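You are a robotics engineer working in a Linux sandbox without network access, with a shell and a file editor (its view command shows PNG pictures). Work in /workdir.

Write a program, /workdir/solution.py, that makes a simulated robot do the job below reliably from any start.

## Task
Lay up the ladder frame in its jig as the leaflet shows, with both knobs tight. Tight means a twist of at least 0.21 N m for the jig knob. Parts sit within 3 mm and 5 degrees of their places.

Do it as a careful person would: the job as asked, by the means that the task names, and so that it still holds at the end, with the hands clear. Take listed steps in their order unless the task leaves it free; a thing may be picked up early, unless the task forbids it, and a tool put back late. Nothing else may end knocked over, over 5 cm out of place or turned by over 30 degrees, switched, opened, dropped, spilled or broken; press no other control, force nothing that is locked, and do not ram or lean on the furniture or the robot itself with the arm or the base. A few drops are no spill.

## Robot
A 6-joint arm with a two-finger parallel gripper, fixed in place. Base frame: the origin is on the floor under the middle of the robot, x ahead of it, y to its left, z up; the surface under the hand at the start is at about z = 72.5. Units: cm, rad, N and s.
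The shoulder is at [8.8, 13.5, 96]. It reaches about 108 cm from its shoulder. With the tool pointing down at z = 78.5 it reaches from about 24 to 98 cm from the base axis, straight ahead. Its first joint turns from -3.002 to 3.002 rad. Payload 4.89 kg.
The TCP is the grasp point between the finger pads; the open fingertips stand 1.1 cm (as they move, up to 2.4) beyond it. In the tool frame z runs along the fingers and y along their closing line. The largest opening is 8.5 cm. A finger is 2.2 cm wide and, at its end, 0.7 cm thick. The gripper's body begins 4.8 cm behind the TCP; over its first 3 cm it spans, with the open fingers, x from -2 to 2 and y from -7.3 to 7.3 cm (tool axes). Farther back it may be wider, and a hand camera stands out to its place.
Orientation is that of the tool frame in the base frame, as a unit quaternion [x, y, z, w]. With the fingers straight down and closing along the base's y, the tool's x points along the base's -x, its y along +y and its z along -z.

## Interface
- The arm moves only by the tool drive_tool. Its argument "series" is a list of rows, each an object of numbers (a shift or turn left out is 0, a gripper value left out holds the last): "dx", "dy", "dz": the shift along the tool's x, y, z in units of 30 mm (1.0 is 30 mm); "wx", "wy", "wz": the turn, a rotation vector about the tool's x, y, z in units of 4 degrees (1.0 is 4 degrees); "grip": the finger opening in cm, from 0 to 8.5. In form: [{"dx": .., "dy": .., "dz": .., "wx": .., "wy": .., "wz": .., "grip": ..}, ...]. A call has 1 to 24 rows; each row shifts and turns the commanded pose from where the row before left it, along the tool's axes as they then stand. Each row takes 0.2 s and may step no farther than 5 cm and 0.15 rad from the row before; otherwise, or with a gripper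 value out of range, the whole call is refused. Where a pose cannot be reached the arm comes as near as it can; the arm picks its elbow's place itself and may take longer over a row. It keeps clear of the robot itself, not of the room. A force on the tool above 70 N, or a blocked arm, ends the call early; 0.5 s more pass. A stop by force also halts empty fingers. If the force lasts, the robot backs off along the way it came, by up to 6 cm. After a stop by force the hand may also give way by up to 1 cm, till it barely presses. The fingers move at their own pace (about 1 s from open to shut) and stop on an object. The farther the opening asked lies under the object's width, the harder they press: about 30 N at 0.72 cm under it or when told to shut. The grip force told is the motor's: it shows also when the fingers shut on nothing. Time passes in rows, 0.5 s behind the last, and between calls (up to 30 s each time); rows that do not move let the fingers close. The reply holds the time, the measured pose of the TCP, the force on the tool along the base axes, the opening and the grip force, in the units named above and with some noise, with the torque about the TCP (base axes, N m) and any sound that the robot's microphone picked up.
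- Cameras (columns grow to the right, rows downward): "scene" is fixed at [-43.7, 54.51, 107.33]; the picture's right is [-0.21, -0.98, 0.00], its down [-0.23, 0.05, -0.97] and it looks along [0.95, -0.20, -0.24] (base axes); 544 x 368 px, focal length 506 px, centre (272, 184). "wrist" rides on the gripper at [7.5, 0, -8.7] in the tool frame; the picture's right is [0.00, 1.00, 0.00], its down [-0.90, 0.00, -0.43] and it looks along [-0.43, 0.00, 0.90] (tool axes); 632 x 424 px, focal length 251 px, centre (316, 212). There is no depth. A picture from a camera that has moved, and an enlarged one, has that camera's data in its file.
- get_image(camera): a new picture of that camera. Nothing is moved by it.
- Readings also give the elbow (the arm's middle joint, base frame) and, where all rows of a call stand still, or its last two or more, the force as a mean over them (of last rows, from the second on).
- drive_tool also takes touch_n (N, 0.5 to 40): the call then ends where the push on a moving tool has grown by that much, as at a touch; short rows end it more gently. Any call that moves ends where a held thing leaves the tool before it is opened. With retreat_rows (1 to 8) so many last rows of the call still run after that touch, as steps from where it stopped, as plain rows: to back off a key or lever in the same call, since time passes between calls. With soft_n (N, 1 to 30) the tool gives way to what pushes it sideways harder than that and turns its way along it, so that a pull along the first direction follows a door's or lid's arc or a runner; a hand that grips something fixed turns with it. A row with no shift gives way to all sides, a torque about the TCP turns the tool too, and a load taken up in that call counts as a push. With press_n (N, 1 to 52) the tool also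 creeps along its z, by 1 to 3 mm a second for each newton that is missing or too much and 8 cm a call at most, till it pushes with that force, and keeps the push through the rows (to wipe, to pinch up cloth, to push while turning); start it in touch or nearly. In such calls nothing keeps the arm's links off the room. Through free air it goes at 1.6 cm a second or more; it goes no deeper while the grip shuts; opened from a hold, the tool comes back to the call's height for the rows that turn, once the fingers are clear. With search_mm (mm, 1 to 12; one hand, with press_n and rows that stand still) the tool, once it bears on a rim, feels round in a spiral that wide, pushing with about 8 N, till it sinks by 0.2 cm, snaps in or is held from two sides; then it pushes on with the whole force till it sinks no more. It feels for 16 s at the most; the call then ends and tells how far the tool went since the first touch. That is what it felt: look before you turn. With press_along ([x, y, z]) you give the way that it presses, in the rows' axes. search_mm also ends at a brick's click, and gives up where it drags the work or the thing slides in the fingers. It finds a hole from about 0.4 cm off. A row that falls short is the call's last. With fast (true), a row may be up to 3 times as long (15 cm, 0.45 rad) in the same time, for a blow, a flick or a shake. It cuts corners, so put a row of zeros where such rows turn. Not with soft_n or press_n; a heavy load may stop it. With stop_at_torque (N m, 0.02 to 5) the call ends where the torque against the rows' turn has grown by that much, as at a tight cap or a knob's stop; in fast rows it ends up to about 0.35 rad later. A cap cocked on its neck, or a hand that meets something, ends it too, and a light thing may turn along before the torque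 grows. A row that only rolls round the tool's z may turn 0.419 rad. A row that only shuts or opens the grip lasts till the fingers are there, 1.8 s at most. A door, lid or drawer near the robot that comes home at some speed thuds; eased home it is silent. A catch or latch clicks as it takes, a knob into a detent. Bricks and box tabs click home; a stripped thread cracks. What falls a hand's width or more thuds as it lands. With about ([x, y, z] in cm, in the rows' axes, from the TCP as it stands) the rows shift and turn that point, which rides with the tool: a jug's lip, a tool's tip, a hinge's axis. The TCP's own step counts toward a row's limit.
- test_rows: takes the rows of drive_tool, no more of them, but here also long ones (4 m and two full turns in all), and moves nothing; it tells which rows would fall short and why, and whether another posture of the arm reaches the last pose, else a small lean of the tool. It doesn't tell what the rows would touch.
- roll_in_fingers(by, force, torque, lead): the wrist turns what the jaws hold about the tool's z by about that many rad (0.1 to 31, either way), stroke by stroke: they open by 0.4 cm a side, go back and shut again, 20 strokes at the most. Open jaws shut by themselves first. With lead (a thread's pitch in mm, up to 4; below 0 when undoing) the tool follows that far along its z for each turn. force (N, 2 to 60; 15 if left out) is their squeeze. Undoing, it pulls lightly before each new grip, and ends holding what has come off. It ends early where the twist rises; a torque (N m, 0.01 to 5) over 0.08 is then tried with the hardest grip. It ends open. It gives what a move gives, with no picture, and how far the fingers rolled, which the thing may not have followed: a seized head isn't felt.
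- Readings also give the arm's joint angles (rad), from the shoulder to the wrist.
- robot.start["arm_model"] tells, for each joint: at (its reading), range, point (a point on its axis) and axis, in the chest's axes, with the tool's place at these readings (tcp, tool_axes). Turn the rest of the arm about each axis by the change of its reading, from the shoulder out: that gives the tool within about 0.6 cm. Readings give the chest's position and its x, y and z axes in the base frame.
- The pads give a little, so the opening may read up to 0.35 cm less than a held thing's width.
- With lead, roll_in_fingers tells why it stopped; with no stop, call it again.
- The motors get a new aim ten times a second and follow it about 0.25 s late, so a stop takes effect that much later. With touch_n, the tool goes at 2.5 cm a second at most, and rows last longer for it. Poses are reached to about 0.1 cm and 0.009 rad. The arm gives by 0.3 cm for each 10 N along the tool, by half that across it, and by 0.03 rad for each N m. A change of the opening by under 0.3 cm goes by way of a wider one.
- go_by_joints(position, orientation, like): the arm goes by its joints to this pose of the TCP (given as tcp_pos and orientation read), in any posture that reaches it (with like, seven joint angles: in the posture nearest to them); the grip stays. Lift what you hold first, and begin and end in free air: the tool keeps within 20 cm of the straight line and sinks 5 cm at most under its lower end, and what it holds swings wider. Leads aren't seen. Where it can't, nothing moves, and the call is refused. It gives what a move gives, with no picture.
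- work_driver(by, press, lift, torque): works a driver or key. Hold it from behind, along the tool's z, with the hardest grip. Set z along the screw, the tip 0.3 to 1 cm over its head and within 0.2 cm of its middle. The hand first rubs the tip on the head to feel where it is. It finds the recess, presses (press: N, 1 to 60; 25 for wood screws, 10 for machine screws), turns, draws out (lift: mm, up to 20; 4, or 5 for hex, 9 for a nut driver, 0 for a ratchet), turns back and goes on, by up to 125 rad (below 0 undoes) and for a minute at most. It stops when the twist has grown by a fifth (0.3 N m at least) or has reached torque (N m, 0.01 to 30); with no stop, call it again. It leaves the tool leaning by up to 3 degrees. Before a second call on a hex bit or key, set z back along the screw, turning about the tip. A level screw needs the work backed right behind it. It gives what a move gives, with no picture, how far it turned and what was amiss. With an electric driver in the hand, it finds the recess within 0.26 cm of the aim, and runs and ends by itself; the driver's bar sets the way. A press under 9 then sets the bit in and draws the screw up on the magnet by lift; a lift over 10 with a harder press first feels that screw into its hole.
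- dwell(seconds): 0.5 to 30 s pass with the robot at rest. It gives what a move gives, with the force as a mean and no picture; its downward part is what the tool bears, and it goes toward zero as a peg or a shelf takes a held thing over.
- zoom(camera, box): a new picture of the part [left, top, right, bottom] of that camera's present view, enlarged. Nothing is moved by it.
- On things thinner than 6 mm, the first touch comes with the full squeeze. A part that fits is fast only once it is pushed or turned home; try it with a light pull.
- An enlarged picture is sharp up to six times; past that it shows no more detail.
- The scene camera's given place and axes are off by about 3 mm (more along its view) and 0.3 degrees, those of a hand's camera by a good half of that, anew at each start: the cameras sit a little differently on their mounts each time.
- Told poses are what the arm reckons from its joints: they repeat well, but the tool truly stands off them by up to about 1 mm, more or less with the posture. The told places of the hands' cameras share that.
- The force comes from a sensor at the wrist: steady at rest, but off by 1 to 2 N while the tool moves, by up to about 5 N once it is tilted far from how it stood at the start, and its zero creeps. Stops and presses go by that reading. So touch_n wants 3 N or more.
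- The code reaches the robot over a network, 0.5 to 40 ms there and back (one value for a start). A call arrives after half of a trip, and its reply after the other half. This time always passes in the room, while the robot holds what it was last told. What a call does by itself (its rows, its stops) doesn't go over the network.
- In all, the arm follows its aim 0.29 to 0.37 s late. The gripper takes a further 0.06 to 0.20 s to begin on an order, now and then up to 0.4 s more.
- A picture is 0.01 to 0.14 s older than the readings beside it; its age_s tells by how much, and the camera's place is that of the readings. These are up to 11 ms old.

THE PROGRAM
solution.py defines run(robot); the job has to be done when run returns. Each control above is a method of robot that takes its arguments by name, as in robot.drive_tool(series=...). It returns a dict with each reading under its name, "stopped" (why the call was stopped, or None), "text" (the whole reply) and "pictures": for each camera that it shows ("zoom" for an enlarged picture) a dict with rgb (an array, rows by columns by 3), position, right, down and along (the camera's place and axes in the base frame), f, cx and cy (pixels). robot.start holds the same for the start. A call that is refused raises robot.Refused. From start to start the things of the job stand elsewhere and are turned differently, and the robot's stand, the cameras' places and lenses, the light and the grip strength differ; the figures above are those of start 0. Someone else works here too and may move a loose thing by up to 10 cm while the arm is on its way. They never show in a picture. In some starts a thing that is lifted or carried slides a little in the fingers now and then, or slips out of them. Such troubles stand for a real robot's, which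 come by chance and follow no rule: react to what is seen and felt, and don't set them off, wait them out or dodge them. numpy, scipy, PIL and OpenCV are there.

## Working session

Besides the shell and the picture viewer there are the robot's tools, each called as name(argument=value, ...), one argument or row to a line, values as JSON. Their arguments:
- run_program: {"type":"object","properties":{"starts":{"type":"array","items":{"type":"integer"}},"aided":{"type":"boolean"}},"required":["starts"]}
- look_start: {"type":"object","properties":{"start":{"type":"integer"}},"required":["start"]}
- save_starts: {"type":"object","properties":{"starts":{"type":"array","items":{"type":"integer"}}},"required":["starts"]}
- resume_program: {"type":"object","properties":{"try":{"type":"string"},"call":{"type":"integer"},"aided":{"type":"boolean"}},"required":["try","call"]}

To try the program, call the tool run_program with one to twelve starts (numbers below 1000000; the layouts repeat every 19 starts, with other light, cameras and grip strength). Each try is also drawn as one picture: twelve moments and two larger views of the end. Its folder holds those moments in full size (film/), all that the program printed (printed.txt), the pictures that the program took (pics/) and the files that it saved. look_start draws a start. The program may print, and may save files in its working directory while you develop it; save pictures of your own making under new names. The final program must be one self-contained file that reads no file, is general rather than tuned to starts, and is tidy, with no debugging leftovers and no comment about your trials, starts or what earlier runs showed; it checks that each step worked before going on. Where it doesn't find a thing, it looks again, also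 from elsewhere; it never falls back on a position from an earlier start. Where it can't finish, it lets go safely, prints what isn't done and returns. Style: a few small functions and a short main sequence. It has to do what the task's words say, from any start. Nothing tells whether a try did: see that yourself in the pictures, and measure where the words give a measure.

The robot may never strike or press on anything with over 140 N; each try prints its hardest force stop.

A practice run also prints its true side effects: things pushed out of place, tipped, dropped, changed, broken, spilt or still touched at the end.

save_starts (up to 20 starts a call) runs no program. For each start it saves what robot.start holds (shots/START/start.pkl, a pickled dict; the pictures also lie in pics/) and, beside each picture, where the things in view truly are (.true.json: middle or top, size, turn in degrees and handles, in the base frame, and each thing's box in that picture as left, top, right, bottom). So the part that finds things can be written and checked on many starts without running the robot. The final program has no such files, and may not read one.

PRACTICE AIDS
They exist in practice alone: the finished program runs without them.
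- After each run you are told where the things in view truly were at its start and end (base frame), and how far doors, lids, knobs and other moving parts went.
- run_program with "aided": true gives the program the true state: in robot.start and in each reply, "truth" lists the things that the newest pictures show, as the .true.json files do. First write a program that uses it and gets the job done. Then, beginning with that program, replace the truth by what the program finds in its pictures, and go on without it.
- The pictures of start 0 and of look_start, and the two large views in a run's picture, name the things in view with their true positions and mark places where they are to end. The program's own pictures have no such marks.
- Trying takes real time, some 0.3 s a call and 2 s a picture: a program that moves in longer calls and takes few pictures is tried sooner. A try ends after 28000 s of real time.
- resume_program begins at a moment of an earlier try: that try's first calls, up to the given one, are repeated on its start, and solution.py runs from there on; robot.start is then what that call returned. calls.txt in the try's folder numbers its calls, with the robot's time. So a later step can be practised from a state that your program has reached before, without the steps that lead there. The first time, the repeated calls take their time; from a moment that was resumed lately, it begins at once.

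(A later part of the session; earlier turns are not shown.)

```bash
cd /workdir && grep -v -E "host|  down" runs/018_start1/log.txt | awk '$1>60' | cut -c1-170 | sed 's/  */ /g' | head -120
```

```text
 79 close 0.82 [ 19.9 -12.88 -1.25 0. 0. -0.04] [ 0. -0. 1.]
 79 match pin 0.65 [ 16.27 -17.4 -0.6 -0. -0. -0. ]
 89 close 0.5 [ 15.68 -16.82 -0.55 0.15 0.17 -0.04] [-0.17 0.15 0.97]
 89 match pin 0.65 [ 18.22 -21.52 -1.8 -0. 0. -0.02]
 100 close 0.73 [ 18.19 -21.5 -1.85 0. -0. 0.06] [ 0. -0. 1.]
 100 match pin 0.65 [43.9 5.52 -1.8 0. -0. 0.06]
 111 close 0.71 [43.91 5.51 -1.84 0. -0. 0.11] [ 0. -0. 1.]
 111 missing [] [47.66 40.6 76.04 -0. 0. -0.79] [-0.18 0. -0.32 0. 0. -0. ]
 117 seen pin 0.6 [-0.02 0.05 0. 0. -0. -0. ] grasp 0.04 2.0 [ 37.71 -18.51 2.48 0.89 -3.01 0. ]
 124 grip 1.99 43.7 [ 0.02 -0.01 0.09 0. -0. -0.01] [0.2, 0.1, -0.3] [-0.01, 0.05, -0.01]
 130 DROPPED pin [ 11.5 -13.7 5.2 -0. -0. 0.59]
 130 TROUBLE dropped on purpose 4.49 [44.28 25.85 84.35] 
 139 match pin 0.44 [ 0.73 -11.09 1. 0.04 1.57 -0.03]
 152 close 0 [ 0.73 -11.09 1. 0.04 1.57 -0.03] [-1. 0. 0.]
 152 match pin 0.41 [ -1.03 -11.11 1. 2.2 0.04 -2.21]
 162 close 0.43 [ -1.04 -11.02 0.77 2.18 0.09 -2.18] [-1. -0. 0.]
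 162 match pin 0.33 [ 6.1 -13.45 -2.6 0.08 1.57 -0.08]
 173 close 0.31 [ 6.02 -13.39 -2.94 0.09 1.57 -0.09] [-1. 0. 0.]
 173 match pin 0.29 [ -6.89 -14.03 -1.4 2.18 0.09 -2.18]
 183 close 0.33 [ -6.83 -14.17 -1.4 1.27 -0.09 -2.38] [-0.78 0.26 0.57]
 183 match pin 0.28 [ 22.55 -22.38 -1.41 -2.16 0.12 2.16]
 195 close 0.3 [ 22.62 -22.65 -2.88 -2.2 0.12 2.15] [-1. 0.01 -0.03]
 227 match pin 0.45 [ -1.08 -11.02 1. 2.19 0.08 -2.19]
 246 close 0.46 [ -1.06 -11.02 0.87 2.18 0.08 -2.18] [-1. 0. -0.]
 246 TRUTH [-8.47 17.24 0.52] tilt 0 mine 90.02
 262 seen pin 0.4 [ 0. -0.03 0.05 0.08 -0. 0. ] grasp 1.7 2.0 [ -3.72 -11.23 2.95 -0.1 2.54 0.03]
 262 TROUBLE the pin is not where it was 4.49 [32.98 38.74 86.85] 
 273 match pin 0.44 [ -1.24 -11.03 1. 2.19 0.06 -2.19]
 286 close 0 [ -1.24 -11.03 1. 2.19 0.06 -2.19] [-1. -0. 0.]
 286 match pin 0.42 [ 1.11 -11.05 1. 0.03 1.57 -0.03]
 297 close 0.42 [ 1.13 -10.98 0.68 0.04 1.57 -0.04] [-1. -0. -0.]
 297 match pin 0.34 [ 2.37 -11.91 -2.6 -2.15 0.15 2.15]
 308 close 0.46 [ 2.32 -11.81 -2.63 -2.14 0.16 2.15] [-1. -0. 0.]
 308 TRUTH [-6.5 14.43 -2.97] tilt 0 mine 90.0
 318 seen pin 0.48 [ 0. 0.06 -0.01 0.01 -0.01 -0.06] grasp 0.18 2.0 [ 16.34 -17.44 3.29 -1.23 -2.83 -0.01]
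 325 grip 1.99 43.6 [ 0.02 0.06 -0.08 -0. 0. -0. ] [0.4, -0.1, -0.4] [0.04, 0.05, 0.04]
 331 in hand 0.41 0.62 [ 0.21 0. -0.03 -0. -0.23 0. ] 1.99 [0.6, -0.4, -1.8] [0.06, 0.07, 0.05]
 332 in hand 0.62 0.64 [0. 0.01 0.01 0. 0. 0. ] 1.99 [0.4, 0.0, -1.6] [-0.01, 0.06, 0.0]
 336 down [ 0.02 -0.03 0.06] [-0.7, -0.3, -0.6] [-0.02, 0.06, 0.0]
 342 PLACED pin 0.73 0.21 [ 0.05 0.02 0.02 0. -0. -0. ]
 346 seen pin 0.67 [-0. -0.01 0. -0. 0. 0. ] grasp 0.05 2.0 [ 18.19 -21.5 2.44 1.28 -2.87 0. ]
 352 grip 1.99 43.8 [-0.03 -0. -0.03 0.01 -0. -0. ] [-0.2, 0.2, -0.6] [-0.01, -0.01, 0.01]
 358 DROPPED pin [ 3.52 -5.98 5.4 -0. -0. 0.42]
 358 TROUBLE dropped on purpose 4.49 [46.03 37.43 85.73] 
 366 match pin 0.57 [ 4.92 -7.38 0.7 0. 0. -0.04]
 378 close 0.45 [ 4.99 -7.39 -0.1 -0.07 0.25 -0.04] [-0.25 -0.08 0.97]
 378 TRUTH [ 0.16 -0.27 -1.98] tilt 0 mine 14.95
 385 seen pin 0.59 [-0.08 0.06 -0.02 -0.03 -0.01 0.11] grasp 0.13 2.0 [ 5.8 -7.18 3.79 0.4 -3.12 -0. ]
 393 grip 1.95 43.9 [-0.02 0.01 0.04 -0. 0. 0. ] [0.2, 0.3, -0.3] [-0.04, 0.04, 0.0]
 398 in hand 0.2 0.4 [-0.27 0.02 -0.34 -0. -0.17 0. ] 1.95 [0.8, 0.1, -1.3] [0.0, 0.09, 0.06]
 400 in hand 0.4 0.6 [ 1.26 -0.02 -1.58 0. -0.08 -0. ] 1.95 [0.6, -0.1, -1.6] [0.02, 0.07, 0.02]
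 404 down [0.02 0.05 0.43] [0.5, 0.5, 0.2] [0.0, 0.07, -0.01]
 412 searched [0.03 0.15 0.43] [1.0, -0.8, 0.2] | stopped in row 3: it sank and bears again, or is held from two sides; the commanded pose is now the measured one
 414 in hand 0.64 0.67 [ 0.32 0.02 -0.21 0.01 0.05 -0. ] 1.95 [0.5, 0.5, -1.6] [-0.06, 0.07, 0.01]
 417 down [ 0.04 -0.01 1.93] [0.5, 0.5, -0.5] [-0.05, 0.05, 0.01]
 425 searched [-0.29 -0.29 0.67] [1.3, 0.8, -0.1] | stopped in row 3: it sank and bears again, or is held from two sides; the commanded pose is now the measured one
 427 in hand 0.62 0.64 [-0.01 0.02 -0.01 -0.01 -0. 0. ] 1.95 [0.1, -0.1, -1.6] [0.0, 0.01, -0.01]
 430 down [0.01 0. 1.95] [0.6, 0.3, 0.1] [-0.02, 0.03, 0.02]
 438 searched [-0.27 -0.27 0.69] [0.4, 0.3, -0.2] | stopped in row 3: it sank and bears again, or is held from two sides; the commanded pose is now the measured one
 440 in hand 0.59 0.64 [ 0.3 -0.03 -0.27 -0. 0.04 0. ] 1.95 [0.8, 0.2, -1.2] [-0.02, 0.11, 0.01]
 443 down [0.04 0.11 2.23] [0.1, 0.0, -0.2] [0.0, 0.01, 0.04]
 460 searched [ 0.31 -0.1 2.25] [0.7, 2.2, 4.6] 
 461 TROUBLE the pin does not go in 1.95 [47.83 56.16 79.89] 
 472 parked [-39. 3. -1.78 0. -0. 1.57] [-0.01 -0.04 0.42] [0.6, 0.1, -0.3]
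 483 forget pin 0.22
 483 match pin 0.72 [-39.26 3.88 -1.78 0. 0. -0.01]
 483 TRUTH [-0.06 -0.1 -0.05] tilt 0 mine 0.0
 495 seen pin 0.58 [-0. -0.01 0. 0. -0. 0.02] grasp 0.05 2.0 [43.91 5.51 2.44 1.36 -2.83 0. ]
 502 grip 1.95 43.6 [ 0.02 -0.03 0.08 -0. -0.01 -0. ] [0.5, 0.1, 0.0] [0.0, 0.02, 0.01]
 512 in hand 0.6 0.62 [-0.06 -0. -0.02 -0. 0.01 -0. ] 1.95 [0.5, -0.1, -1.3] [0.01, 0.07, 0.02]
 513 in hand 0.63 0.65 [ 0.01 0.01 0.01 -0. 0. 0. ] 1.95 [0.2, 0.0, -1.3] [0.0, 0.03, 0.01]
 517 down [ 0.05 0.07 -0.09] [-0.2, -0.4, 3.8] [0.02, 0.16, 0.01]
 524 PLACED pin 0.65 0.19 [ 0.03 0.02 0.04 -0. -0. 0. ]
 536 seen pin 0.62 [-0.01 0.03 0. 0. 0. 0.01] grasp 0.04 2.0 [-39.25 3.87 2.5 -2.48 1.92 0. ]
 543 grip 1.99 44.1 [-0.05 -0.02 0.01 0. -0.01 0. ] [0.7, 0.4, -0.4] [0.02, 0.07, 0.01]
 552 DROPPED pin [ 6.16 -8.2 3.9 0. 0. -0.71]
 552 TROUBLE dropped on purpose 4.49 [47.94 27.45 84.25] 
 562 match pin 0.57 [ 3.83 -7.74 0.7 0. 0. -0.06]
 575 close 0 [ 3.83 -7.74 0.7 0. 0. -0.06] [-0. 0. 1.]
 575 match pin 0.44 [ 3.09 -10.86 1. -2.16 0.12 2.16]
 586 close 0.42 [ 3.09 -10.77 0.72 -2.17 0.1 2.17] [-1. 0. 0.]
 586 match pin 0.35 [ 7.68 -11.85 -2.6 -0.07 1.57 0.07]
 597 close 0.44 [ 7.65 -11.9 -2.83 -0.08 1.57 0.08] [-1. 0. -0.]
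 597 match pin 0.29 [ 6.79 -13.26 -1.4 0.07 1.57 -0.07]
 608 close 0.32 [ 6.84 -12.92 -1.49 0.14 1.57 -0.14] [-1. 0. 0.]
 608 match pin 0.29 [40.44 -8.25 -0.11 2.19 0.08 -2.19]
 619 close 0.3 [40.75 -8.36 -0.36 2.18 0.09 -2.18] [-1. -0. -0.]
 651 match pin 0.54 [ 3.91 -7.66 0.7 0. -0. 0.02]
 672 close 0.25 [ 3.75 -8.64 0.96 -0.81 0.12 0.04] [-0.12 -0.72 0.68]
 672 match pin 0.44 [ -1.96 -11.02 1. 0.04 1.57 -0.04]
 682 close 0.43 [ -2.08 -11.05 1.13 0.03 1.57 -0.03] [-1. -0. 0.]
 682 match pin 0.33 [ 2.83 -11.45 1.8 0. -0. 0.01]
 693 close 0.32 [ 3.12 -11.31 1.79 0.06 -0.36 0.05] [0.35 0.05 0.93]
 693 match pin 0.33 [-10.48 -13.64 -1.4 0.01 1.57 -0.01]
 704 close 0.26 [ -9.94 -13.22 0.19 -0.17 1.91 -0.61] [-0.82 -0.49 -0.29]
 704 match pin 0.31 [ -2.74 -11.38 1.8 0. -0. 0.04]
 715 close 0.36 [ -2.27 -11.11 0.61 0.18 -0.21 -0. ] [0.2 0.17 0.96]
 715 TROUBLE no part for the next seat can be taken 8.46 [37.5 35.11 93.37] 
 746 match pin 0.54 [ 3.81 -7.87 0.7 0. 0. 0.03]
 760 close 0.32 [ 3.77 -7.89 0.64 0.5 -0.04 0.07] [0.05 0.48 0.88]
 760 match pin 0.44 [ 1.3 -10.99 1. 0.01 1.57 -0.01]
 770 close 0.42 [ 1.3 -11.03 1.02 0.05 1.57 -0.05] [-1. 0. 0.]
 770 match pin 0.43 [ -0.72 -11.05 1. 2.21 0.02 -2.21]
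 781 close 0.44 [ -0.8 -11.02 0.75 2.18 0.08 -2.18] [-1. 0. -0.]
 781 TRUTH [-6.28 1.56 -2. ] tilt 0 mine 90.0
 781 match pin 0.35 [ 1.51 -11.84 -2.6 -0.01 1.57 0.01]
 791 close 0.42 [ 1.38 -11.75 -2.43 -0.03 1.57 0.03] [-1. -0. 0.]
 791 match pin 0.32 [ 6.13 -13.54 -1.4 0.01 1.57 -0.01]
 802 close 0.32 [ 6.15 -12.86 0.31 0.39 1.69 0.26] [-0.91 0.39 -0.16]
 832 match pin 0.52 [ 3.86 -7.82 0.7 0. -0. 0.03]
 851 close 0.38 [ 4.11 -8.11 0.61 -0.22 -0.19 0.04] [ 0.19 -0.22 0.96]
 851 match pin 0.37 [ 5.82 -11.76 -2.6 2.22 0.01 -2.22]
 862 close 0.45 [ 5.81 -11.81 -2.6 -2.21 0.03 2.21] [-1. 0. -0.]
 862 TRUTH [-2.11 -3.61 -5.34] tilt 0 mine 90.01
 876 seen pin 0.43 [ 0. -0.02 0.09 0.07 -0. 0. ] grasp 1.67 2.0 [ -3.47 -11.22 2.83 -0.1 2.54 0.03]
 876 TROUBLE the pin is not where it was 4.49 [33.17 38.6 86.71] 
 885 match pin 0.57 [ 3.86 -7.82 0.7 0. 0. -0.03]
 897 close 0.47 [ 3.75 -7.85 0.55 -0.07 0.23 -0.1 ] [-0.22 -0.08 0.97]
 897 TRUTH [ 0.04 -0.11 -1.32] tilt 0 mine 13.5
 905 seen pin 0.61 [-0.08 -0.03 -0.02 -0.01 -0. 0.03] grasp 0.15 2.0 [ 4.55 -7.64 4.43 0.26 -3.12 0.03]
```

```bash
cd /workdir && grep -v -E "host|  down" runs/018_start1/log.txt | awk '$1>1500' | grep -v -E "(match|close) (pin )?0\.[234]" | cut -c1-150 | sed 's/  */ /g' | sed -n '/GAVE UP a pin/,$p' | head -90
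```

```text
2231 GAVE UP a pin could not be seated
2238 seen rail 0.9 [ 0.03 -0.01 -0. -0. -0. -0. ] grasp 0.3 2.5 [-30.35 2.13 0.26 -2.36 2.07 0. ]
2247 grip 2.5 43.7 [-0.03 -0.01 -0.03 -0. -0. 0. ] [-0.4, -0.7, 0.5] [0.05, -0.01, 0.08]
2252 DROPPED rail [-10.11 5.57 6.12 0. 0. 0.57]
2252 TROUBLE dropped on purpose 5.03 [47.22 49.78 84.8 ] 
2259 match rail 0.76 [-12.67 5.99 2.56 1.51 0.53 0.53]
2273 close 0.84 [-12.89 5.9 2.76 1.62 0.51 0.57] [ 0.07 0.99 -0.09]
2273 TRUTH [-0.11 -0.05 -0.01] tilt 6 mine 95.19
2305 seen rail 0.85 [ 0.09 -0. 0.03 0. 0. -0. ] grasp 1.78 2.5 [-11.99 4.8 4.63 1.04 -2.93 -0.13]
2314 grip 2.5 44.2 [-0.04 0.04 -0.03 -0.01 0. -0.01] [0.8, 0.1, 0.1] [0.07, 0.09, 0.03]
2329 parked [-33. 3. 0.22 2.09 -1.6 -0.42] [ 0.03 0.05 -0.2 ] [1.9, -0.6, -3.1]
2341 seen rail 0.9 [ 0.01 -0.05 -0. -0. 0. -0. ] grasp 0.31 2.5 [-23.51 -2.01 0.26 -2.22 2.22 0. ]
2349 grip 2.5 44.1 [ 0.03 -0.02 -0.02 -0. 0. 0. ] [0.5, -0.2, 0.2] [0.19, 0.03, 0.02]
2355 in hand 0.92 0.92 [ 0.02 -0.1 0.01 -0.01 -0. -0. ] 2.5 [0.4, -0.1, -4.7] [0.01, 0.05, 0.02]
2357 in hand 0.9 0.9 [ 0.02 0.03 0.01 0. -0. 0. ] 2.5 [0.4, -0.1, -4.8] [0.05, 0.04, 0.01]
2361 down [-0.07 0.14 0.55] [-1.7, 3.2, -2.5] [-0.09, -0.11, 0.12]
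2376 searched [ 0.61 0.74 -0.01] [-7.3, -5.0, 4.6] 
2383 PLACED rail 0.89 2.62 [0.02 0.76 0.21 0. 0.02 0.06]
2389 PLACED rail 0.92 2.52 [0.02 0.76 0.01 0. 0. 0.06]
2394 PLACED rail 0.92 2.5 [0.01 0.75 0.01 0. 0. 0.06]
2394 TROUBLE the rail does not sit right 4.49 [ 49.62 48.66 105.15] 
2403 match rail 0.87 [0.02 7.97 0.01 0. 0. 0.06]
2403 TRUTH [-0.09 -0.08 0. ] tilt 0 mine 0.0
2414 seen rail 0.9 [-0.06 0.02 0. 0. 0. -0. ] grasp 0.36 2.5 [ 0.02 7.97 3.87 0.09 -3.14 -0. ]
2422 grip 2.5 43.7 [-0.03 0.08 0.07 0. -0. -0. ] [1.2, 0.2, 0.6] [0.08, 0.13, 0.08]
2425 in hand 0.92 0.92 [-0.01 -0.09 -0. -0. 0. 0. ] 2.5 [0.5, -0.6, -4.4] [0.11, 0.07, 0.0]
2427 in hand 0.92 0.92 [-0.01 0.03 -0. 0. 0. -0. ] 2.5 [0.4, -0.1, -4.7] [0.04, 0.03, 0.02]
2432 down [ 0. -0.01 -0.05] [0.9, -0.2, -2.4] [0.09, -0.03, 0.0]
2439 PLACED rail 0.92 0.51 [-0.05 -0.03 0.14 0. 0.01 0. ]
2444 seen rail 0.43 [ 0.06 0.51 -0.33 -0. 0.01 0.01] grasp 0.86 2.5 [-32.41 3.33 1.23 2.08 -1.58 -0.37]
2444 TROUBLE the rail is not where it was 4.56 [ 38.57 56.4 100.24] 
2453 match rail 0.93 [-31.72 3.09 -3.59 0. -0. 1.83]
2453 TRUTH [-0.08 -0.09 -0. ] tilt 0 mine 0.0
2462 seen rail 0.91 [ 0.01 -0.05 -0. -0. 0. -0. ] grasp 0.29 2.5 [-31.71 3.09 0.27 -2.49 1.91 0. ]
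2471 grip 2.5 43.6 [-0.09 -0.02 0.01 0. -0. 0. ] [0.6, 0.1, 0.1] [0.37, -0.09, 0.07]
2477 DROPPED rail [-6.66 -5.06 7.61 -0. 0. 0.39]
2477 TROUBLE dropped on purpose 5.03 [40.88 38.64 87.52] 
2484 match rail 0.74 [-7.95 -4.28 2.55 1.54 0.36 0.36]
2497 close 0.86 [-7.88 -4.01 2.67 1.69 0.45 0.3 ] [-0.05 0.98 -0.16]
2497 TRUTH [-0.14 -0.04 0.01] tilt 10 mine 99.49
2526 seen rail 0.87 [ 0.09 0.01 0.02 0. -0. 0. ] grasp 1.87 2.5 [-7.17 -5.42 4.49 0.72 -3.01 -0.25]
2534 grip 2.5 44.1 [ 0.03 0.06 0.04 -0. -0. 0.01] [1.7, 1.7, 0.3] [0.1, 0.04, 0.1]
2549 parked [-30. -0. 0.18 2.11 -1.62 -0.51] [ 0.04 0.02 -0.18] [1.3, -0.9, -2.9]
2561 seen rail 0.2 [-0.05 0.33 -0.21 0. 0. 0. ] grasp 0.84 2.5 [-29.36 0.22 1.24 2.11 -1.6 -0.47]
2561 TROUBLE the rail is not where it was 4.56 [37.34 50.16 99.99] 
2570 match rail 0.94 [-29.17 0.15 -3.59 0. -0. 1.85]
2570 TRUTH [-0.06 -0.08 -0. ] tilt 0 mine 0.0
2581 seen rail 0.9 [-0.01 0.01 -0. -0. 0. -0. ] grasp 0.29 2.5 [-29.16 0.15 0.27 -2.51 1.89 0. ]
2590 grip 2.5 43.7 [ 0.05 -0.04 0.04 -0. -0. -0. ] [-0.6, -1.9, 1.8] [0.25, -0.07, 0.0]
2596 in hand 0.93 0.93 [-0. -0.09 0. -0. 0. 0. ] 2.5 [0.2, -0.3, -4.5] [0.07, 0.03, 0.03]
2598 in hand 0.92 0.92 [ 0.01 0.02 0.01 0. 0. -0. ] 2.5 [0.2, -0.4, -4.6] [0.08, 0.01, 0.03]
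2602 down [-0.11 0.1 0.5 ] [-0.2, 0.5, -2.7] [0.08, 0.04, 0.01]
2605 searched [-0.05 -0.01 -0.05] [0.4, -0.2, -1.7] | stopped in row 3: it sank and bears again, or is held from two sides; the commanded pose is now
2612 PLACED rail 0.91 0.71 [ 0.07 -0.04 0.2 0. 0.02 0. ]
2616 seen end tube 0.91 [ 0.02 -0.05 -0. 0. 0. -0.01] grasp 0.08 2.5 [-42.88 -10.86 -0.54 -1.99 2.43 0. ]
2624 grip 2.5 43.6 [-0.01 0.07 0.01 -0. -0. -0.01] [0.6, -0.2, 0.1] [0.07, 0.08, 0.02]
2629 DROPPED end tube [-21. -2.41 3.91 0. 0. 1.53]
2629 TROUBLE dropped on purpose 5.03 [34.22 52.3 84.19] 
2639 match end tube 0.9 [-27.07 -2.87 -2.34 1.18 1.25 1.25]
2639 TRUTH [-0.08 -0.03 0. ] tilt 90 mine 90.0
2647 seen end tube 0.84 [ 0.04 -0.04 -0. -0. 0. -0. ] grasp 0.05 2.5 [-46.84 14.88 -0.54 -2.34 2.1 0. ]
2655 grip 2.5 44.5 [-0.04 0.01 -0.07 0. 0. 0.01] [0.1, -0.5, 0.4] [-0.02, 0.07, 0.03]
2661 in hand 0.87 0.87 [ 0.02 0.05 0.01 0. -0. -0. ] 2.5 [0.3, -0.3, -1.4] [0.08, 0.05, 0.02]
2662 in hand 0.85 0.85 [ 0.02 -0.04 0.01 -0. -0. -0. ] 2.5 [0.7, -0.3, -1.7] [0.07, 0.1, 0.0]
2666 down [0.05 0.07 0.01] [0.3, -1.1, 0.2] [0.12, 0.05, 0.02]
2673 PLACED end tube 0.88 0.27 [ 0.07 -0.03 0.01 0. -0. 0. ]
2682 seen end tube 0.9 [ 0.03 -0. 0. 0. -0. -0. ] grasp 1.69 2.5 [-25.82 -2.81 -0.53 -2.28 2.16 0. ]
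2690 grip 2.5 43.8 [ 0.08 -0.03 0.05 0. -0. 0.01] [0.8, 0.2, 0.1] [0.1, 0.04, 0.03]
2701 parked [-30. -0. 0.31 2.1 -1.61 -0.47] [ 0.04 0.03 -0.19] [1.6, -0.8, 0.1]
2713 seen end tube 0.17 [-0.24 0.18 -0.12 -0. 0.03 0.04] grasp 0.64 2.5 [-29.71 0.08 0.78 2.1 -1.61 -0.47]
2713 TROUBLE the end tube is not where it was 4.56 [32.75 56.09 89.35] 
2720 match end tube 0.91 [-30.53 -0.43 -2.34 1.04 1.45 1.45]
2720 TRUTH [-0.01 -0.07 -0. ] tilt 90 mine 90.0
2734 seen end tube 0.89 [ 0.03 -0. 0.02 0. 0. -0. ] grasp 1.68 2.5 [-29.34 -0.02 -0.53 -2.55 1.83 0. ]
2741 grip 2.5 43.9 [-0.01 0. -0. -0. 0. -0. ] [0.5, 0.1, 0.1] [0.01, 0.06, 0.02]
2748 parked [-36. -0. 0.31 1.66 2.16 0.63] [ 0.04 -0.07 -0.18] [0.1, 0.7, -1.9]
2756 seen end tube 0.18 [ 0.31 0.24 -0.15 -0. 0.03 0.05] grasp 0.64 2.5 [-36.29 -0.08 0.78 -2.1 1.61 -0.47]
2756 TROUBLE the end tube is not where it was 4.56 [14.07 68.73 89.42] 
2764 match end tube 0.9 [-37.6 -0.83 -2.34 1.08 1.4 1.4 ]
2764 TRUTH [-0.14 -0.13 -0. ] tilt 90 mine 90.0
2777 seen end tube 0.88 [ 0.04 -0. 0.05 0. 0. -0. ] grasp 1.68 2.5 [-36.39 -0.51 -0.53 -2.49 1.92 0. ]
2784 grip 2.5 43.9 [ 0.03 0.08 0.02 0. -0. 0. ] [0.3, -0.1, -0.1] [0.22, -0.07, 0.04]
2791 parked [-33. -0. 0.31 1.66 2.16 0.63] [-0.02 -0.03 -0.17] [0.0, 0.3, -2.2]
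2799 seen end tube 0.33 [-0.02 0.4 -0.26 -0. 0. 0.01] grasp 0.64 2.5 [-33.29 -0.08 0.78 -2.1 1.61 -0.47]
2799 TROUBLE the end tube is not where it was 4.56 [16.29 66.65 89.42] 
2807 match end tube 0.89 [-35.47 -0.71 -2.34 1.07 1.41 1.41]
2807 TRUTH [-0.03 -0.03 -0. ] tilt 90 mine 90.0
2820 seen end tube 0.89 [ 0. -0. 0.01 0. 0. -0. ] grasp 1.68 2.5 [-34.27 -0.37 -0.53 -2.51 1.9 0. ]
2827 grip 0.0 32.0 [-0.02 -0.05 -0.08 0. -0. 0. ] [0.4, -0.4, -0.1] [0.07, 0.06, 0.01]
2829 TROUBLE the fingers did not get the end tube 3.86 [23.23 64.56 75.59] 
```

```bash
cd /workdir && grep -v -E "host|  down|in hand|grip" runs/018_start2/log.txt | awk '$1>110' | grep -v -E "(match|close) (pin )?0\.[23]" | cut -c1-130 | sed 's/  */ /g' | head -130
```

```text
 117 match pin 0.67 [ 3.94 -14.24 -2.58 -2.16 0.12 2.16]
 130 close 0.76 [ 3.94 -14.2 -2.55 -2.16 0.13 2.16] [-1. 0. 0.]
 130 TRUTH [-0.05 0.08 -0.02] tilt 90 mine 90.0
 138 seen pin 0.71 [-0. 0.07 0. 0. 0. -0.03] grasp 0.05 2.0 [46.93 -5.69 2.48 -0.91 3.01 0. ]
 160 down [ 0.02 -0.01 0.02] [0.5, 0.8, 0.4] [-0.12, 0.02, 0.01]
 166 PLACED pin 0.75 0.23 [ 0.02 0.06 0.03 0. 0. -0. ]
 170 seen pin 0.69 [-0.02 -0.02 -0. 0. -0. -0.01] grasp 0.06 2.0 [ 20.81 -12.98 2.57 -1.32 2.85 0. ]
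 182 DROPPED pin [ 7.67 -3.75 8.42 -0. -0. 0.37]
 182 TROUBLE dropped on purpose 4.47 [56.91 36.1 88.74] 
 190 match pin 0.82 [ 5.16 -5.66 1.02 2.01 0.4 -2.01]
 190 TRUTH [-0.03 0.09 -0.05] tilt 90 mine 90.0
 216 seen pin 0.74 [ 0. -0.03 -0.07 -0. -0. -0. ] grasp 1.49 2.0 [ 3.79 -6.22 2.87 -0.49 2.5 0.15]
 237 parked [-39. -15. -1.79 0. 0. -2.62] [-0. -0.07 0.1 ] [-1.7, 0.5, -0.1]
 245 seen pin 0.68 [-0. -0.03 -0. 0. -0. 0.01] grasp 0.05 2.0 [22.1 -0.47 2.62 -1.59 2.71 -0. ]
 264 down [ 0.03 -0.01 0.12] [1.1, 0.2, -0.3] [-0.01, 0.09, 0.02]
 271 PLACED pin 0.6 0.23 [ 0.04 0.05 0.04 -0. -0. 0. ]
 285 seen pin 0.68 [ 0.04 -0.03 0. 0. 0. 0.03] grasp 0.05 2.0 [-39. -15. 2.5 -2.49 1.91 -0. ]
 301 DROPPED pin [ 6.01 -10.11 3.92 0. 0. 0.08]
 301 TROUBLE dropped on purpose 4.47 [54.51 27.06 84.15] 
 311 match pin 0.44 [ 4.18 -10.21 3.62 -0.04 3.14 0. ]
 325 match pin 0.43 [ -3.15 -10.99 1.02 -0.06 1.57 0.06]
 336 close 0.42 [ -3.12 -11.03 0.83 0.02 1.57 -0.02] [-1. 0. -0.]
 347 close 0 [ 12.54 -23.9 -2.58 2.21 0.01 -2.21] [-1. -0. -0.]
 392 match pin 0.65 [ 2.96 23.39 -2.6 -2.16 0.12 2.16]
 410 close 0.58 [ 2.88 23.6 -2.54 -2.17 0.11 2.17] [-1. 0. 0.]
 410 TRUTH [19.23 0.73 -3.51] tilt 0 mine 89.99
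 432 seen pin 0.28 [-0. -0.15 -0.16 0.09 -0. -0. ] grasp 1.25 2.0 [ 0.21 23.86 -0.69 0.12 2.54 -0.04]
 432 TROUBLE the pin is not where it was 4.47 [68.41 61.59 83.27] 
 444 match pin 0.55 [-12.39 23.88 -2.58 -2.14 0.16 2.14]
 457 close 0.51 [-12.17 23.94 -2.47 -2.16 0.13 2.16] [-1. 0. 0.]
 457 TRUTH [ 8.86 11.63 -3.44] tilt 0 mine 90.0
 491 seen pin 0.78 [ 0. 0.03 -0.02 0. 0. -0. ] grasp 4.06 5.4 [ 3.06 -14. -0.87 -2.01 2.26 0.15]
 512 parked [-39. -15. -2.59 1.99 0. -1.93] [0.08 0.03 0.16] [-0.3, 0.9, 0.3]
 531 seen pin 0.53 [-0.19 -0.33 -0.05 0.08 -0.04 -0. ] grasp 1.27 2.0 [-41.58 -15.69 -0.74 -0.33 2.52 0.1 ]
 553 down [-0.04 0.01 1.46] [-2.3, 0.0, -0.5] [-0.08, 0.0, 0.14]
 561 searched [-0.08 -0.15 0.83] [-3.1, 0.7, 0.9] | stopped in row 3: it sank and bears again, or is held from two sides; the co
 566 down [ 0.02 -0.04 0.96] [-2.5, 0.0, -1.2] [-0.04, 0.0, 0.12]
 581 searched [ 0.16 -0.21 0.36] [-2.5, -0.6, -1.1] | stopped in row 3: it sank and bears again, or is held from two sides; the 
 587 PLACED pin 0.77 0.47 [ 0.03 -0.08 0.11 -0. -0. 0. ]
 610 seen pin 0.49 [ 0. 0.01 0.08 -0.01 0. -0. ] grasp 2.4 2.0 [-13.85 24.14 -0.82 -3.14 0.19 -0. ]
 614 touch [-0.01 0.05 -2.39 -0. -0. 0. ]
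 614 TROUBLE the fingers met something by the pin 3.39 [61.95 67.58 77.6 ] | stopped in row 8: the force on the tool changed by a
 625 match pin 0.56 [-11.95 26.08 -2.58 -2.14 0.17 2.14]
 638 close 0.5 [-12.03 26.12 -2.52 -2.11 0.22 2.11] [-1. -0. 0.]
 638 TRUTH [10.56 13.11 -3.49] tilt 0 mine 90.0
 660 seen pin 0.39 [ 0. 0.07 0.16 0.15 -0. -0. ] grasp 2.65 5.4 [-12.99 25.91 -1.26 -1.98 2.44 -0. ]
 660 TROUBLE the pin is not where it was 6.84 [63.93 68.19 84.29] 
 669 match pin 0.53 [-12.07 26.14 -2.58 -2.12 0.21 2.12]
 681 close 0.49 [-12.41 26.18 -2.63 1.51 -0.42 -2.48] [-0.83 0.35 0.43]
 681 TRUTH [10.34 13.33 -3.21] tilt 0 mine 64.33
 692 seen pin 0.36 [ 0.03 -0.03 0.09 -0.01 0. 0. ] grasp 0.67 2.0 [-14.36 26.11 -0.25 0.41 2.93 0.32]
 692 TROUBLE the pin is not where it was 4.53 [60.57 69.34 84.91] 
 705 match pin 0.56 [ 6.11 31.27 -2.58 -2.19 0.07 2.19]
 719 match pin 0.54 [-12.07 26.08 -2.58 -2.14 0.17 2.14]
 730 match pin 0.4 [-20.64 26.45 0.02 -0.01 3.14 0. ]
 751 close 0.4 [-18.23 37.1 -0.88 0.15 -2.4 -0.71] [ 0.53 0.53 -0.66]
 782 match pin 0.74 [ 6.79 -7.6 1. -0.29 1.55 0.29]
 782 TRUTH [-0.09 0.06 -0.07] tilt 90 mine 90.01
 816 seen pin 0.83 [ 0. 0.03 0.03 0. -0. 0. ] grasp 2.55 1.19 [ 6.13 -7.86 2.86 0.47 -2.5 0.15]
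 837 parked [-39. -15. 0.39 0. -0. 0.52] [-0.03 -0.03 -0.17] [1.5, -1.7, 0.7]
 846 seen pin 0.16 [ 0.32 0.06 -0. -0. 0. 0. ] grasp 0.05 2.0 [-39. -15. 4.67 -2.49 1.91 -0. ]
 846 TROUBLE the pin is not where it was 4.47 [16.59 57.73 90.18] 
 853 match pin 0.59 [-38.41 -14.46 -2.59 -0.39 1.53 0.39]
 866 close 0.6 [-38.33 -14.65 -2.43 -0.29 1.59 0.24] [-1. -0.02 -0.04]
 866 TRUTH [0.02 0.18 0.07] tilt 90 mine 92.08
 878 seen pin 0.52 [-0. 0.06 0.07 0.01 0. 0. ] grasp 1.41 2.0 [-35.54 -13.68 -0.8 0.4 -2.36 0.16]
 892 DROPPED pin [-6.06 1.17 8.89 -0.03 0.58 0.67]
 892 TROUBLE dropped on purpose 4.47 [54.54 44.03 87.33] 
 901 match pin 0.81 [-9.82 3.72 1.02 -0.73 1.44 0.73]
 901 TRUTH [-0.05 0.01 -0.05] tilt 90 mine 90.0
 918 seen pin 0.81 [ 0. -0. -0.01 -0. -0. 0. ] grasp 2.04 2.0 [-7.52 6.84 2.87 1.17 -2.3 0.36]
 936 down [0.05 0.01 0.05] [1.9, -1.9, 2.9] [0.02, 0.38, 0.21]
 942 PLACED pin 0.7 0.46 [ 0.04 0.13 0.03 0. -0. -0. ]
 947 seen rail 0.94 [ 0.02 0.02 -0. -0. 0. -0. ] grasp 0.3 2.5 [-30.69 -1.06 0.26 -2.18 2.26 0. ]
 961 DROPPED rail [-6.47 5.5 6.13 0. 0. 0.32]
 961 TROUBLE dropped on purpose 4.95 [57.05 47.53 86.04] 
 968 match rail 0.8 [-7.68 3.53 2.57 1.54 0.35 0.35]
 968 TRUTH [ 0.13 -0.05 0.4 ] tilt 88 mine 90.0
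1002 seen rail 0.9 [ 0.08 -0. -0.03 -0. -0. 0. ] grasp 2.11 2.5 [-5.79 3.06 4.38 -0.7 3.06 0. ]
1025 parked [-33. 12. 0.31 1.66 2.16 0.63] [ 0.05 0.02 -0.18] [-1.7, 1.1, -5.7]
1033 seen rail 0.92 [ 0.02 -0.03 -0. -0. 0. -0. ] grasp 0.7 2.5 [-23.39 -6.33 0.26 -2.12 2.32 0. ]
1054 down [-0.01 0.03 0.01] [0.7, 1.8, -2.5] [-0.09, 0.21, -0.01]
1060 PLACED rail 0.92 0.68 [-0.01 -0.04 0.2 0. 0.01 0. ]
1067 seen rail 0.4 [ 0.03 0.27 -0.17 -0. -0.04 -0.07] grasp 0.83 2.5 [-33.71 11.81 1.46 -2.1 1.61 -0.47]
1067 TROUBLE the rail is not where it was 4.47 [ 24.51 76.17 100.17] 
1076 match rail 0.94 [-35.79 11.36 -2.34 1.12 1.34 1.34]
1076 TRUTH [-0.05 0.04 0. ] tilt 90 mine 90.0
1096 seen rail 0.93 [ 0.11 -0. 0.04 0. 0. -0. ] grasp 2.8 2.5 [-33.75 7.16 -0.53 -2.41 2.01 -0. ]
1116 parked [-27. -0. 0.31 1.66 -2.16 -0.63] [ 0.05 0.04 -0.17] [0.0, -0.5, -3.3]
1129 seen rail 0.39 [ 0.03 0.5 -0.32 -0. 0. 0. ] grasp 0.84 2.5 [-26.29 -0.19 1.46 1.66 -2.16 -0.63]
1129 TROUBLE the rail is not where it was 4.47 [ 39.24 44.16 100.21] 
1137 match rail 0.94 [-26.88 0.13 -2.34 1.32 1.02 1.02]
1137 TRUTH [-0. 0.03 0. ] tilt 90 mine 90.0
1168 seen rail 0.92 [ 0.04 -0. -0. 0. 0. -0. ] grasp 1.7 2.5 [-25.67 -0.19 -0.53 -1.92 2.49 -0. ]
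1185 parked [-33. -3. 0.31 2.1 1.61 0.47] [-0.01 -0.02 -0.23] [-0.8, 1.5, -4.5]
1194 seen rail 0.37 [ 0.03 0.72 -0.46 -0. -0.01 -0.02] grasp 1.36 2.5 [-33.71 -2.81 1.46 -1.66 2.16 -0.63]
1194 TROUBLE the rail is not where it was 4.47 [ 17.48 72.7 100.14] 
1203 match rail 0.92 [-35.19 -2.33 -2.34 1.33 0.99 0.99]
1203 TRUTH [ 0.05 0.05 -0. ] tilt 90 mine 90.0
1231 seen rail 0.95 [-0.02 -0. -0.01 0. -0. 0. ] grasp 3.59 2.5 [-31.86 4.5 -0.53 -1.88 2.52 -0. ]
1250 TROUBLE the arm stopped: stopped in row 8: the force on the tool passed its limit at 95 N (the readings are from after the st
1264 match rail 0.49 [-19.76 -10.54 1.26 1.53 0.43 0.43]
1279 close 0.88 [-21.36 -11.25 1.5 1.85 0.38 0.57] [ 0.2 0.94 -0.28]
1279 TRUTH [-0.09 0.08 -0.11] tilt 160 mine 106.09
1309 seen rail 0.91 [ 0.11 -0.03 -0.03 -0. -0. 0. ] grasp 2.02 2.5 [-20.29 -12.76 3.42 0.92 -2.89 -0.41]
1331 parked [-27. -3. 1.02 1.62 -2.11 -0.5 ] [ 0.01 -0.01 -0.05] [0.7, -1.7, -1.3]
1344 seen rail 0.36 [-0.44 -0.47 0.24 0. -0.01 -0.02] grasp 0.84 2.5 [-26.2 -2.69 2.11 1.61 -2.01 -0.38]
1344 TROUBLE the rail is not where it was 4.47 [ 43.43 45.84 101.29] | stops so far: 1, the hardest at 95 N
1351 forget end tube 0.45
1351 match rail 0.95 [-26.75 -3.38 -3.59 -0. -0. 1.32]
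1351 TRUTH [-0.03 0.04 -0. ] tilt 180 mine 0.0
1351 match end tube 0.93 [-38.01 -2.69 -3.59 -0. -0. 1.44]
1351 TRUTH [ 0.01 -0. -0. ] tilt 0 mine 0.0
1366 seen rail 0.93 [ 0.03 0. -0. -0. 0. -0. ] grasp 0.3 2.5 [-26.75 -3.38 0.27 -1.93 2.48 -0. ]
1381 DROPPED rail [-6.68 -6.25 7.63 0. -0. 0.33]
1381 TROUBLE dropped on purpose 4.95 [47.66 38.35 87.61] | stops so far: 1, the hardest at 95 N
1392 match rail 0.78 [-9.99 -1.83 2.57 1.57 0.16 0.16]
1408 close 0.91 [-9.91 -1.7 2.13 1.55 0.22 0.13] [-0.06 1. 0.01]
1408 TRUTH [-0.01 0.05 -0.13] tilt 90 mine 89.64
1441 seen rail 0.94 [ 0.11 0.01 0.06 -0. 0. -0. ] grasp 1.72 2.5 [-9.64 -2.91 4.17 -0.34 3.12 -0.01]
1466 parked [-24. -3. 0.19 2.11 -1.62 -0.51] [ 0.01 0.03 -0.18] [1.3, -1.6, -2.7]
1478 seen rail 0.25 [ 0.02 0.4 -0.26 0. 0.01 0.01] grasp 0.98 2.5 [-23.36 -2.77 1.24 2.11 -1.6 -0.47]
1478 TROUBLE the rail is not where it was 4.47 [ 46.54 43.99 100.02] | stops so far: 1, the hardest at 95 N
1488 match rail 0.93 [-24.29 -3. -2.34 1.09 1.38 1.38]
1488 TRUTH [-0.05 0.01 -0. ] tilt 90 mine 90.0
1508 seen rail 0.93 [ 0.04 -0. -0.03 0. 0. -0. ] grasp 1.71 2.5 [-23.08 -2.7 -0.53 -2.47 1.94 -0. ]
1525 parked [-33. -3. 0.31 2.1 1.61 0.47] [ 0. 0.06 -0.16] [-0.2, 0.5, -5.2]
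1528 GAVE UP a rail could not be seated
```

```bash
cd /workdir && grep -v -E "host|  down|in hand|grip" runs/018_start11/log.txt | awk '$1>100' | grep -v -E "(match|close) (pin )?0\.[23]" | cut -c1-130 | sed 's/  */ /g' | head -75; cat dev/picat.py dev/mont.py
```

```text
 110 close 0.72 [ -3.41 -19.51 -1.83 -0. 0. -0. ] [ 0. -0. 1.]
 110 missing [] [54.81 40.67 76.03 -0. -0. -0.79] [-0.14 -0.09 0.23 -0. 0. -0. ]
 117 seen pin 0.69 [-0.01 0.03 0. -0. 0. 0.01] grasp 0.05 2.0 [ 23.48 -18.18 2.36 1.11 -2.94 0. ]
 129 DROPPED pin [ 6.15 -13.83 5.92 0. -0. 0.23]
 129 TROUBLE dropped on purpose 4.48 [47.56 29.61 86.27] 
 136 forget pin 0.25
 136 match pin 0.73 [ 6.06 -12.97 -2.59 2.15 0.15 -2.15]
 136 TRUTH [ 0.01 -0.05 -0.05] tilt 90 mine 90.0
 136 match pin 0.67 [ 2.16 -15.88 -2.58 2.19 0.07 -2.19]
 149 close 0.71 [ 2.15 -15.86 -2.63 2.18 0.08 -2.19] [-1. -0. 0.]
 149 TRUTH [-0.06 0.02 -0.1 ] tilt 90 mine 90.0
 156 seen pin 0.57 [ 0.01 0.02 0. -0. 0. 0. ] grasp 0.05 2.0 [33.9 1.5 2.4 1.28 -2.87 0. ]
 177 down [0.01 0.02 0.02] [0.2, 0.6, -0.3] [-0.05, -0.03, 0.01]
 183 PLACED pin 0.76 0.21 [-0.02 -0.02 0.05 0. 0. -0. ]
 186 seen pin 0.69 [-0.03 0.01 0. 0. 0. -0. ] grasp 0.05 2.0 [ -3.41 -19.5 2.45 1.91 -2.5 0. ]
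 197 DROPPED pin [-7.08 -5.82 7.73 0. 0. 0.12]
 197 TROUBLE dropped on purpose 4.48 [47.4 44.68 89.69] 
 205 match pin 0.46 [-6.7 -6.8 3.63 0.01 -3.14 -0. ]
 228 close 0 [ -1.63 -10.53 1.02 2.17 0.11 -2.17] [-1. -0. 0.]
 290 match pin 0.52 [-6.81 -6.89 0.7 0. -0. 0.04]
 309 close 0 [-6.81 -6.89 0.7 0. -0. 0.04] [ 0. -0. 1.]
 309 match pin 0.41 [ 2.43 -11.02 1. 2.2 0.04 -2.2 ]
 320 close 0.41 [ 2.43 -11. 0.79 2.2 0.06 -2.2 ] [-1. 0. -0.]
 340 close 0 [-39.39 -10.46 -0.1 -0.89 1.38 0.89] [-1. -0. 0.]
 352 close 0 [-11.99 -23.86 -2.6 2.19 0.07 -2.19] [-1. 0. -0.]
 379 seen pin 0.67 [-0. 0. -0.02 0. 0. 0. ] grasp 2.25 2.0 [ -0.51 -16.05 -0.55 -0.09 2.54 0.03]
 398 down [-0.01 0.01 -0.06] [-0.1, -0.8, 0.4] [0.12, 0.0, -0.11]
 404 PLACED pin 0.73 0.11 [ 0.03 -0.02 -0.01 -0. -0. 0. ]
 433 seen pin 0.78 [-0. 0.01 0.01 0. -0. 0. ] grasp 4.09 5.4 [ 5.33 -14.19 -1.18 -2.3 1.99 0.17]
 451 parked [ -3. -18. -2.58 -2.14 0.57 2.22] [-0.02 -0.05 0.1 ] [0.6, -0.3, 0.5]
 464 seen pin 0.21 [ 0.24 0.41 -0.68 0.21 -0.12 -0. ] grasp 1.72 2.0 [ -5.58 -17.31 -0.5 0.33 2.52 -0.1 ]
 464 TROUBLE the pin is not where it was 4.51 [35.9 37.07 83.39] 
 473 match pin 0.74 [ -2.64 -16.71 -2.58 -2.09 0.27 2.09]
 473 TRUTH [-0.03 -0.01 -0.05] tilt 90 mine 90.0
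 473 match pin 0.49 [-7.05 -6.68 3.63 -0.01 -3.14 -0. ]
 486 match pin 0.45 [ -1.54 -11.27 1.02 2.21 0.02 -2.21]
 497 close 0 [ -1.54 -11.27 1.02 2.21 0.02 -2.21] [-1. -0. 0.]
 559 match pin 0.57 [-6.98 -6.75 0.7 0. -0. 0. ]
 580 close 0.42 [-7. -6.86 -0.14 -0.13 -0.2 -0.03] [ 0.2 -0.12 0.97]
 580 match pin 0.47 [ -1.51 -11.22 1. 2.21 0.02 -2.21]
 591 close 0 [ -1.51 -11.22 1. 2.21 0.02 -2.21] [-1. 0. -0.]
 602 close 0.51 [ -1.93 -11.78 -2.84 -0.07 1.57 0.07] [-1. -0. 0.]
 602 TRUTH [ 5.11 1.63 -0.32] tilt 90 mine 89.94
 639 seen pin 0.71 [ 0. 0.01 0. 0. -0. 0. ] grasp 2.54 2.0 [ -4.28 -16.28 -0.92 -0.4 -3.12 -0. ]
 661 parked [-42. -3. -2.54 1.4 1.07 -1.4 ] [0.11 0.02 0.06] [-0.6, 0.0, -0.3]
 677 seen pin 0.58 [-0.01 -0.04 -0.06 0. -0. -0. ] grasp 1.21 2.0 [-42.69 -5.58 -0.69 -1.6 2.08 0.49]
 694 DROPPED pin [ 6.05 -8.91 4.04 0.09 -0.14 1.32]
 694 TROUBLE dropped on purpose 4.48 [56.6 27.77 82.83] 
 704 forget clamp 0.56
 704 match clamp 0.93 [ 11.05 -17.86 -3.59 0. 0. 0.08]
 704 TRUTH [ 0. 0.02 -0.05] tilt 0 mine 0.0
 704 match pin 0.79 [ 3.55 -8.57 1.02 0.08 1.57 -0.08]
 704 TRUTH [ 0.03 0.01 -0.05] tilt 90 mine 90.0
 722 seen pin 0.63 [-0. -0.01 0.03 0. 0. 0. ] grasp 1.28 2.0 [ 6.21 -8.83 2.87 -2.97 0.14 0.92]
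 740 down [0. 0.02 0.01] [-0.6, -0.2, 0.7] [0.08, -0.17, 0.02]
 746 PLACED pin 0.63 0.27 [-0. 0.08 0.03 -0. 0. -0. ]
 746 TROUBLE no part for the next seat can be taken 4.48 [65.27 28.54 84.19] 
 769 match pin 0.66 [ 9.05 -15.6 -2.59 -2.19 0.06 2.19]
 781 close 0.75 [ 9.06 -15.59 -2.65 -2.19 0.07 2.19] [-1. -0. 0.]
 781 TRUTH [-0.01 0.01 -0.11] tilt 90 mine 90.0
 810 seen pin 0.73 [ 0. 0.22 -0.01 0.08 -0. -0. ] grasp 3.41 5.4 [ 8.18 -15.16 -0.95 -2.01 2.14 0.27]
 826 parked [ -3. -18. -2.58 -2.14 0.57 2.22] [-0.04 -0.07 0.06] [0.0, 0.8, 0.4]
 840 seen pin 0.7 [ 0.22 0.37 0.04 0.04 -0.03 -0. ] grasp 1.81 2.0 [ -5.58 -17.31 -0.5 0.33 2.52 -0.1 ]
 853 DROPPED pin [ 7.03 2.04 8.64 -0.32 -0.92 2.46]
 853 TROUBLE dropped on purpose 4.51 [62.4 39.55 86.06] 
 861 match pin 0.65 [ 9.58 -4.33 1.01 1.68 0.82 -1.68]
 876 close 0.81 [ 9.69 -4.4 0.93 1.57 0.92 -1.57] [-1. -0. -0.]
 876 TRUTH [-0.02 0.06 -0.13] tilt 90 mine 90.0
 906 seen pin 0.77 [-0. 0.02 -0.01 0. -0. 0. ] grasp 2.72 5.4 [ 8.91 -4.99 2.19 3.04 -0.79 -0. ]
 925 parked [ -3. -18. -2.58 -2.08 0.27 2.08] [ 0.03 0.01 -0.05] [-0.8, 0.5, -0.5]
 938 seen pin 0.7 [ 0.08 0.3 0. 0.01 -0. -0. ] grasp 1.81 2.0 [ -5.58 -17.31 -0.49 0.33 2.52 -0.1 ]
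 959 down [0.02 0.03 0.02] [0.3, -0.5, 0.1] [-0.02, 0.0, 0.02]
 965 PLACED pin 0.68 0.22 [-0.02 0.05 -0.03 -0. 0.01 0. ]
 970 seen rail 0.94 [ 0.01 -0.04 -0. -0. 0. -0. ] grasp 0.3 2.5 [-27.3 9.15 0.26 -2.38 2.05 0. ]
 985 DROPPED rail [-6.81 7.72 5.64 -0. 0. 0.43]
"""picat.py RUN T0 T1: the pictures taken between these times"""
import sys,glob,os
def pictures(run):
    d='/workdir/runs/'+run
    calls=[l.split() for l in open(d+'/calls.txt') if l[0].isdigit()]
    times=[float(c[1]) for c in calls if c[3] in('get_image','zoom')]
    files=sorted(glob.glob(d+'/pics/*_wrist.png')+glob.glob(d+'/pics/*_zoom.png'),key=lambda f:int(os.path.basename(f).split('_')[0]))
    return list(zip(times[::-1],files[::-1]))[::-1]
if __name__=='__main__':
    print(' '.join(f for t,f in pictures(sys.argv[1]) if float(sys.argv[2])<=t<=float(sys.argv[3]) and (len(sys.argv)<5 or sys.argv[4] in f)))
import sys,cv2,numpy as np
out,cols=sys.argv[1],int(sys.argv[2])
ims=[cv2.imread(f) for f in sys.argv[3:]]
h,w=ims[0].shape[:2]
ims=[cv2.resize(i,(w,h)) for i in ims]
for i,f in zip(ims,sys.argv[3:]): cv2.putText(i,f.split('/')[-1][:-4],(4,14),0,0.5,(0,255,255),1)
while len(ims)%cols: ims.append(np.zeros_like(ims[0]))
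cv2.imwrite(out,np.vstack([np.hstack(ims[i:i+cols]) for i in range(0,len(ims),cols)]))
```

```bash
cd /workdir && grep -v -E "host|  down|in hand" runs/018_start11/log.txt | awk '$1>965' | grep -v -E "(match|close) (pin )?0\.[23]" | cut -c1-130 | sed 's/  */ /g' | head -22; python dev/mont.py /tmp/m.png 2 $(python dev/picat.py 018_start11 199 206) $(python dev/picat.py 018_start11 206 218 | cut -d' ' -f1,2,4)
```

```text
 970 seen rail 0.94 [ 0.01 -0.04 -0. -0. 0. -0. ] grasp 0.3 2.5 [-27.3 9.15 0.26 -2.38 2.05 0. ]
 979 grip 2.48 34.9 [ 0.02 0.05 0.01 -0. 0. 0. ] [-0.7, 0.2, 0.0] [-0.15, 0.01, 0.09]
 985 DROPPED rail [-6.81 7.72 5.64 -0. 0. 0.43]
 985 TROUBLE dropped on purpose 4.97 [57.74 48.37 85.66] 
 993 match rail 0.86 [-5.54 8.03 1.28 1.47 0.66 0.66]
 993 TRUTH [-0.25 0.01 -0.4 ] tilt 87 mine 90.0
1025 seen rail 0.9 [ 0.2 0. -0.01 -0. -0. -0. ] grasp 1.73 2.5 [-4.6 7.2 3.49 1.29 -2.86 -0. ]
1034 grip 2.48 34.5 [ 0.09 -0.09 -0.05 0. 0. -0. ] [-0.8, -0.7, -0.5] [-0.08, -0.29, -0.01]
1054 parked [48. 18. 0.06 2.55 -0.34 -0.1 ] [-0. -0.01 -0.22] [-0.6, -0.2, -5.5]
1066 seen rail 0.94 [ 0.01 -0.03 -0. -0. -0. -0. ] grasp 0.32 2.5 [-47.45 1.98 0.26 1.96 -2.45 0. ]
1074 grip 2.48 35.0 [-0.01 -0.09 0.03 -0. 0. 0.01] [-1.6, -0.3, 0.7] [0.03, -0.06, 0.04]
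1090 down [ 0.06 0.03 -0.05] [-0.4, 0.3, -2.1] [0.01, -0.09, 0.0]
1097 PLACED rail 0.92 0.92 [-0.07 0.06 0.26 -0. 0.02 -0. ]
1103 PLACED rail 0.94 0.29 [-0.02 0.09 -0.01 0. -0. -0. ]
1103 TROUBLE no part for the next seat can be taken 4.48 [ 61.69 41.82 105.39] 
1115 match rail 0.3 [-0.73 7.52 2.53 0. 0. 0. ]
1129 close 0 [-0.73 7.52 2.53 0. 0. 0. ] [-0. 0. 1.]
1129 match rail 0.29 [18.42 -3.98 -1.15 1.21 1.21 1.21]
1173 match rail 0.92 [48.02 17.37 -2.35 0.2 2.12 2.12]
1173 TRUTH [-0.01 0.01 0.02] tilt 90 mine 90.0
1173 TROUBLE no part for the next seat can be taken 8.47 [46.8 33.17 98.33] 
1198 match rail 0.32 [18.77 0.97 -2.34 1.21 1.2 1.2 ]
```

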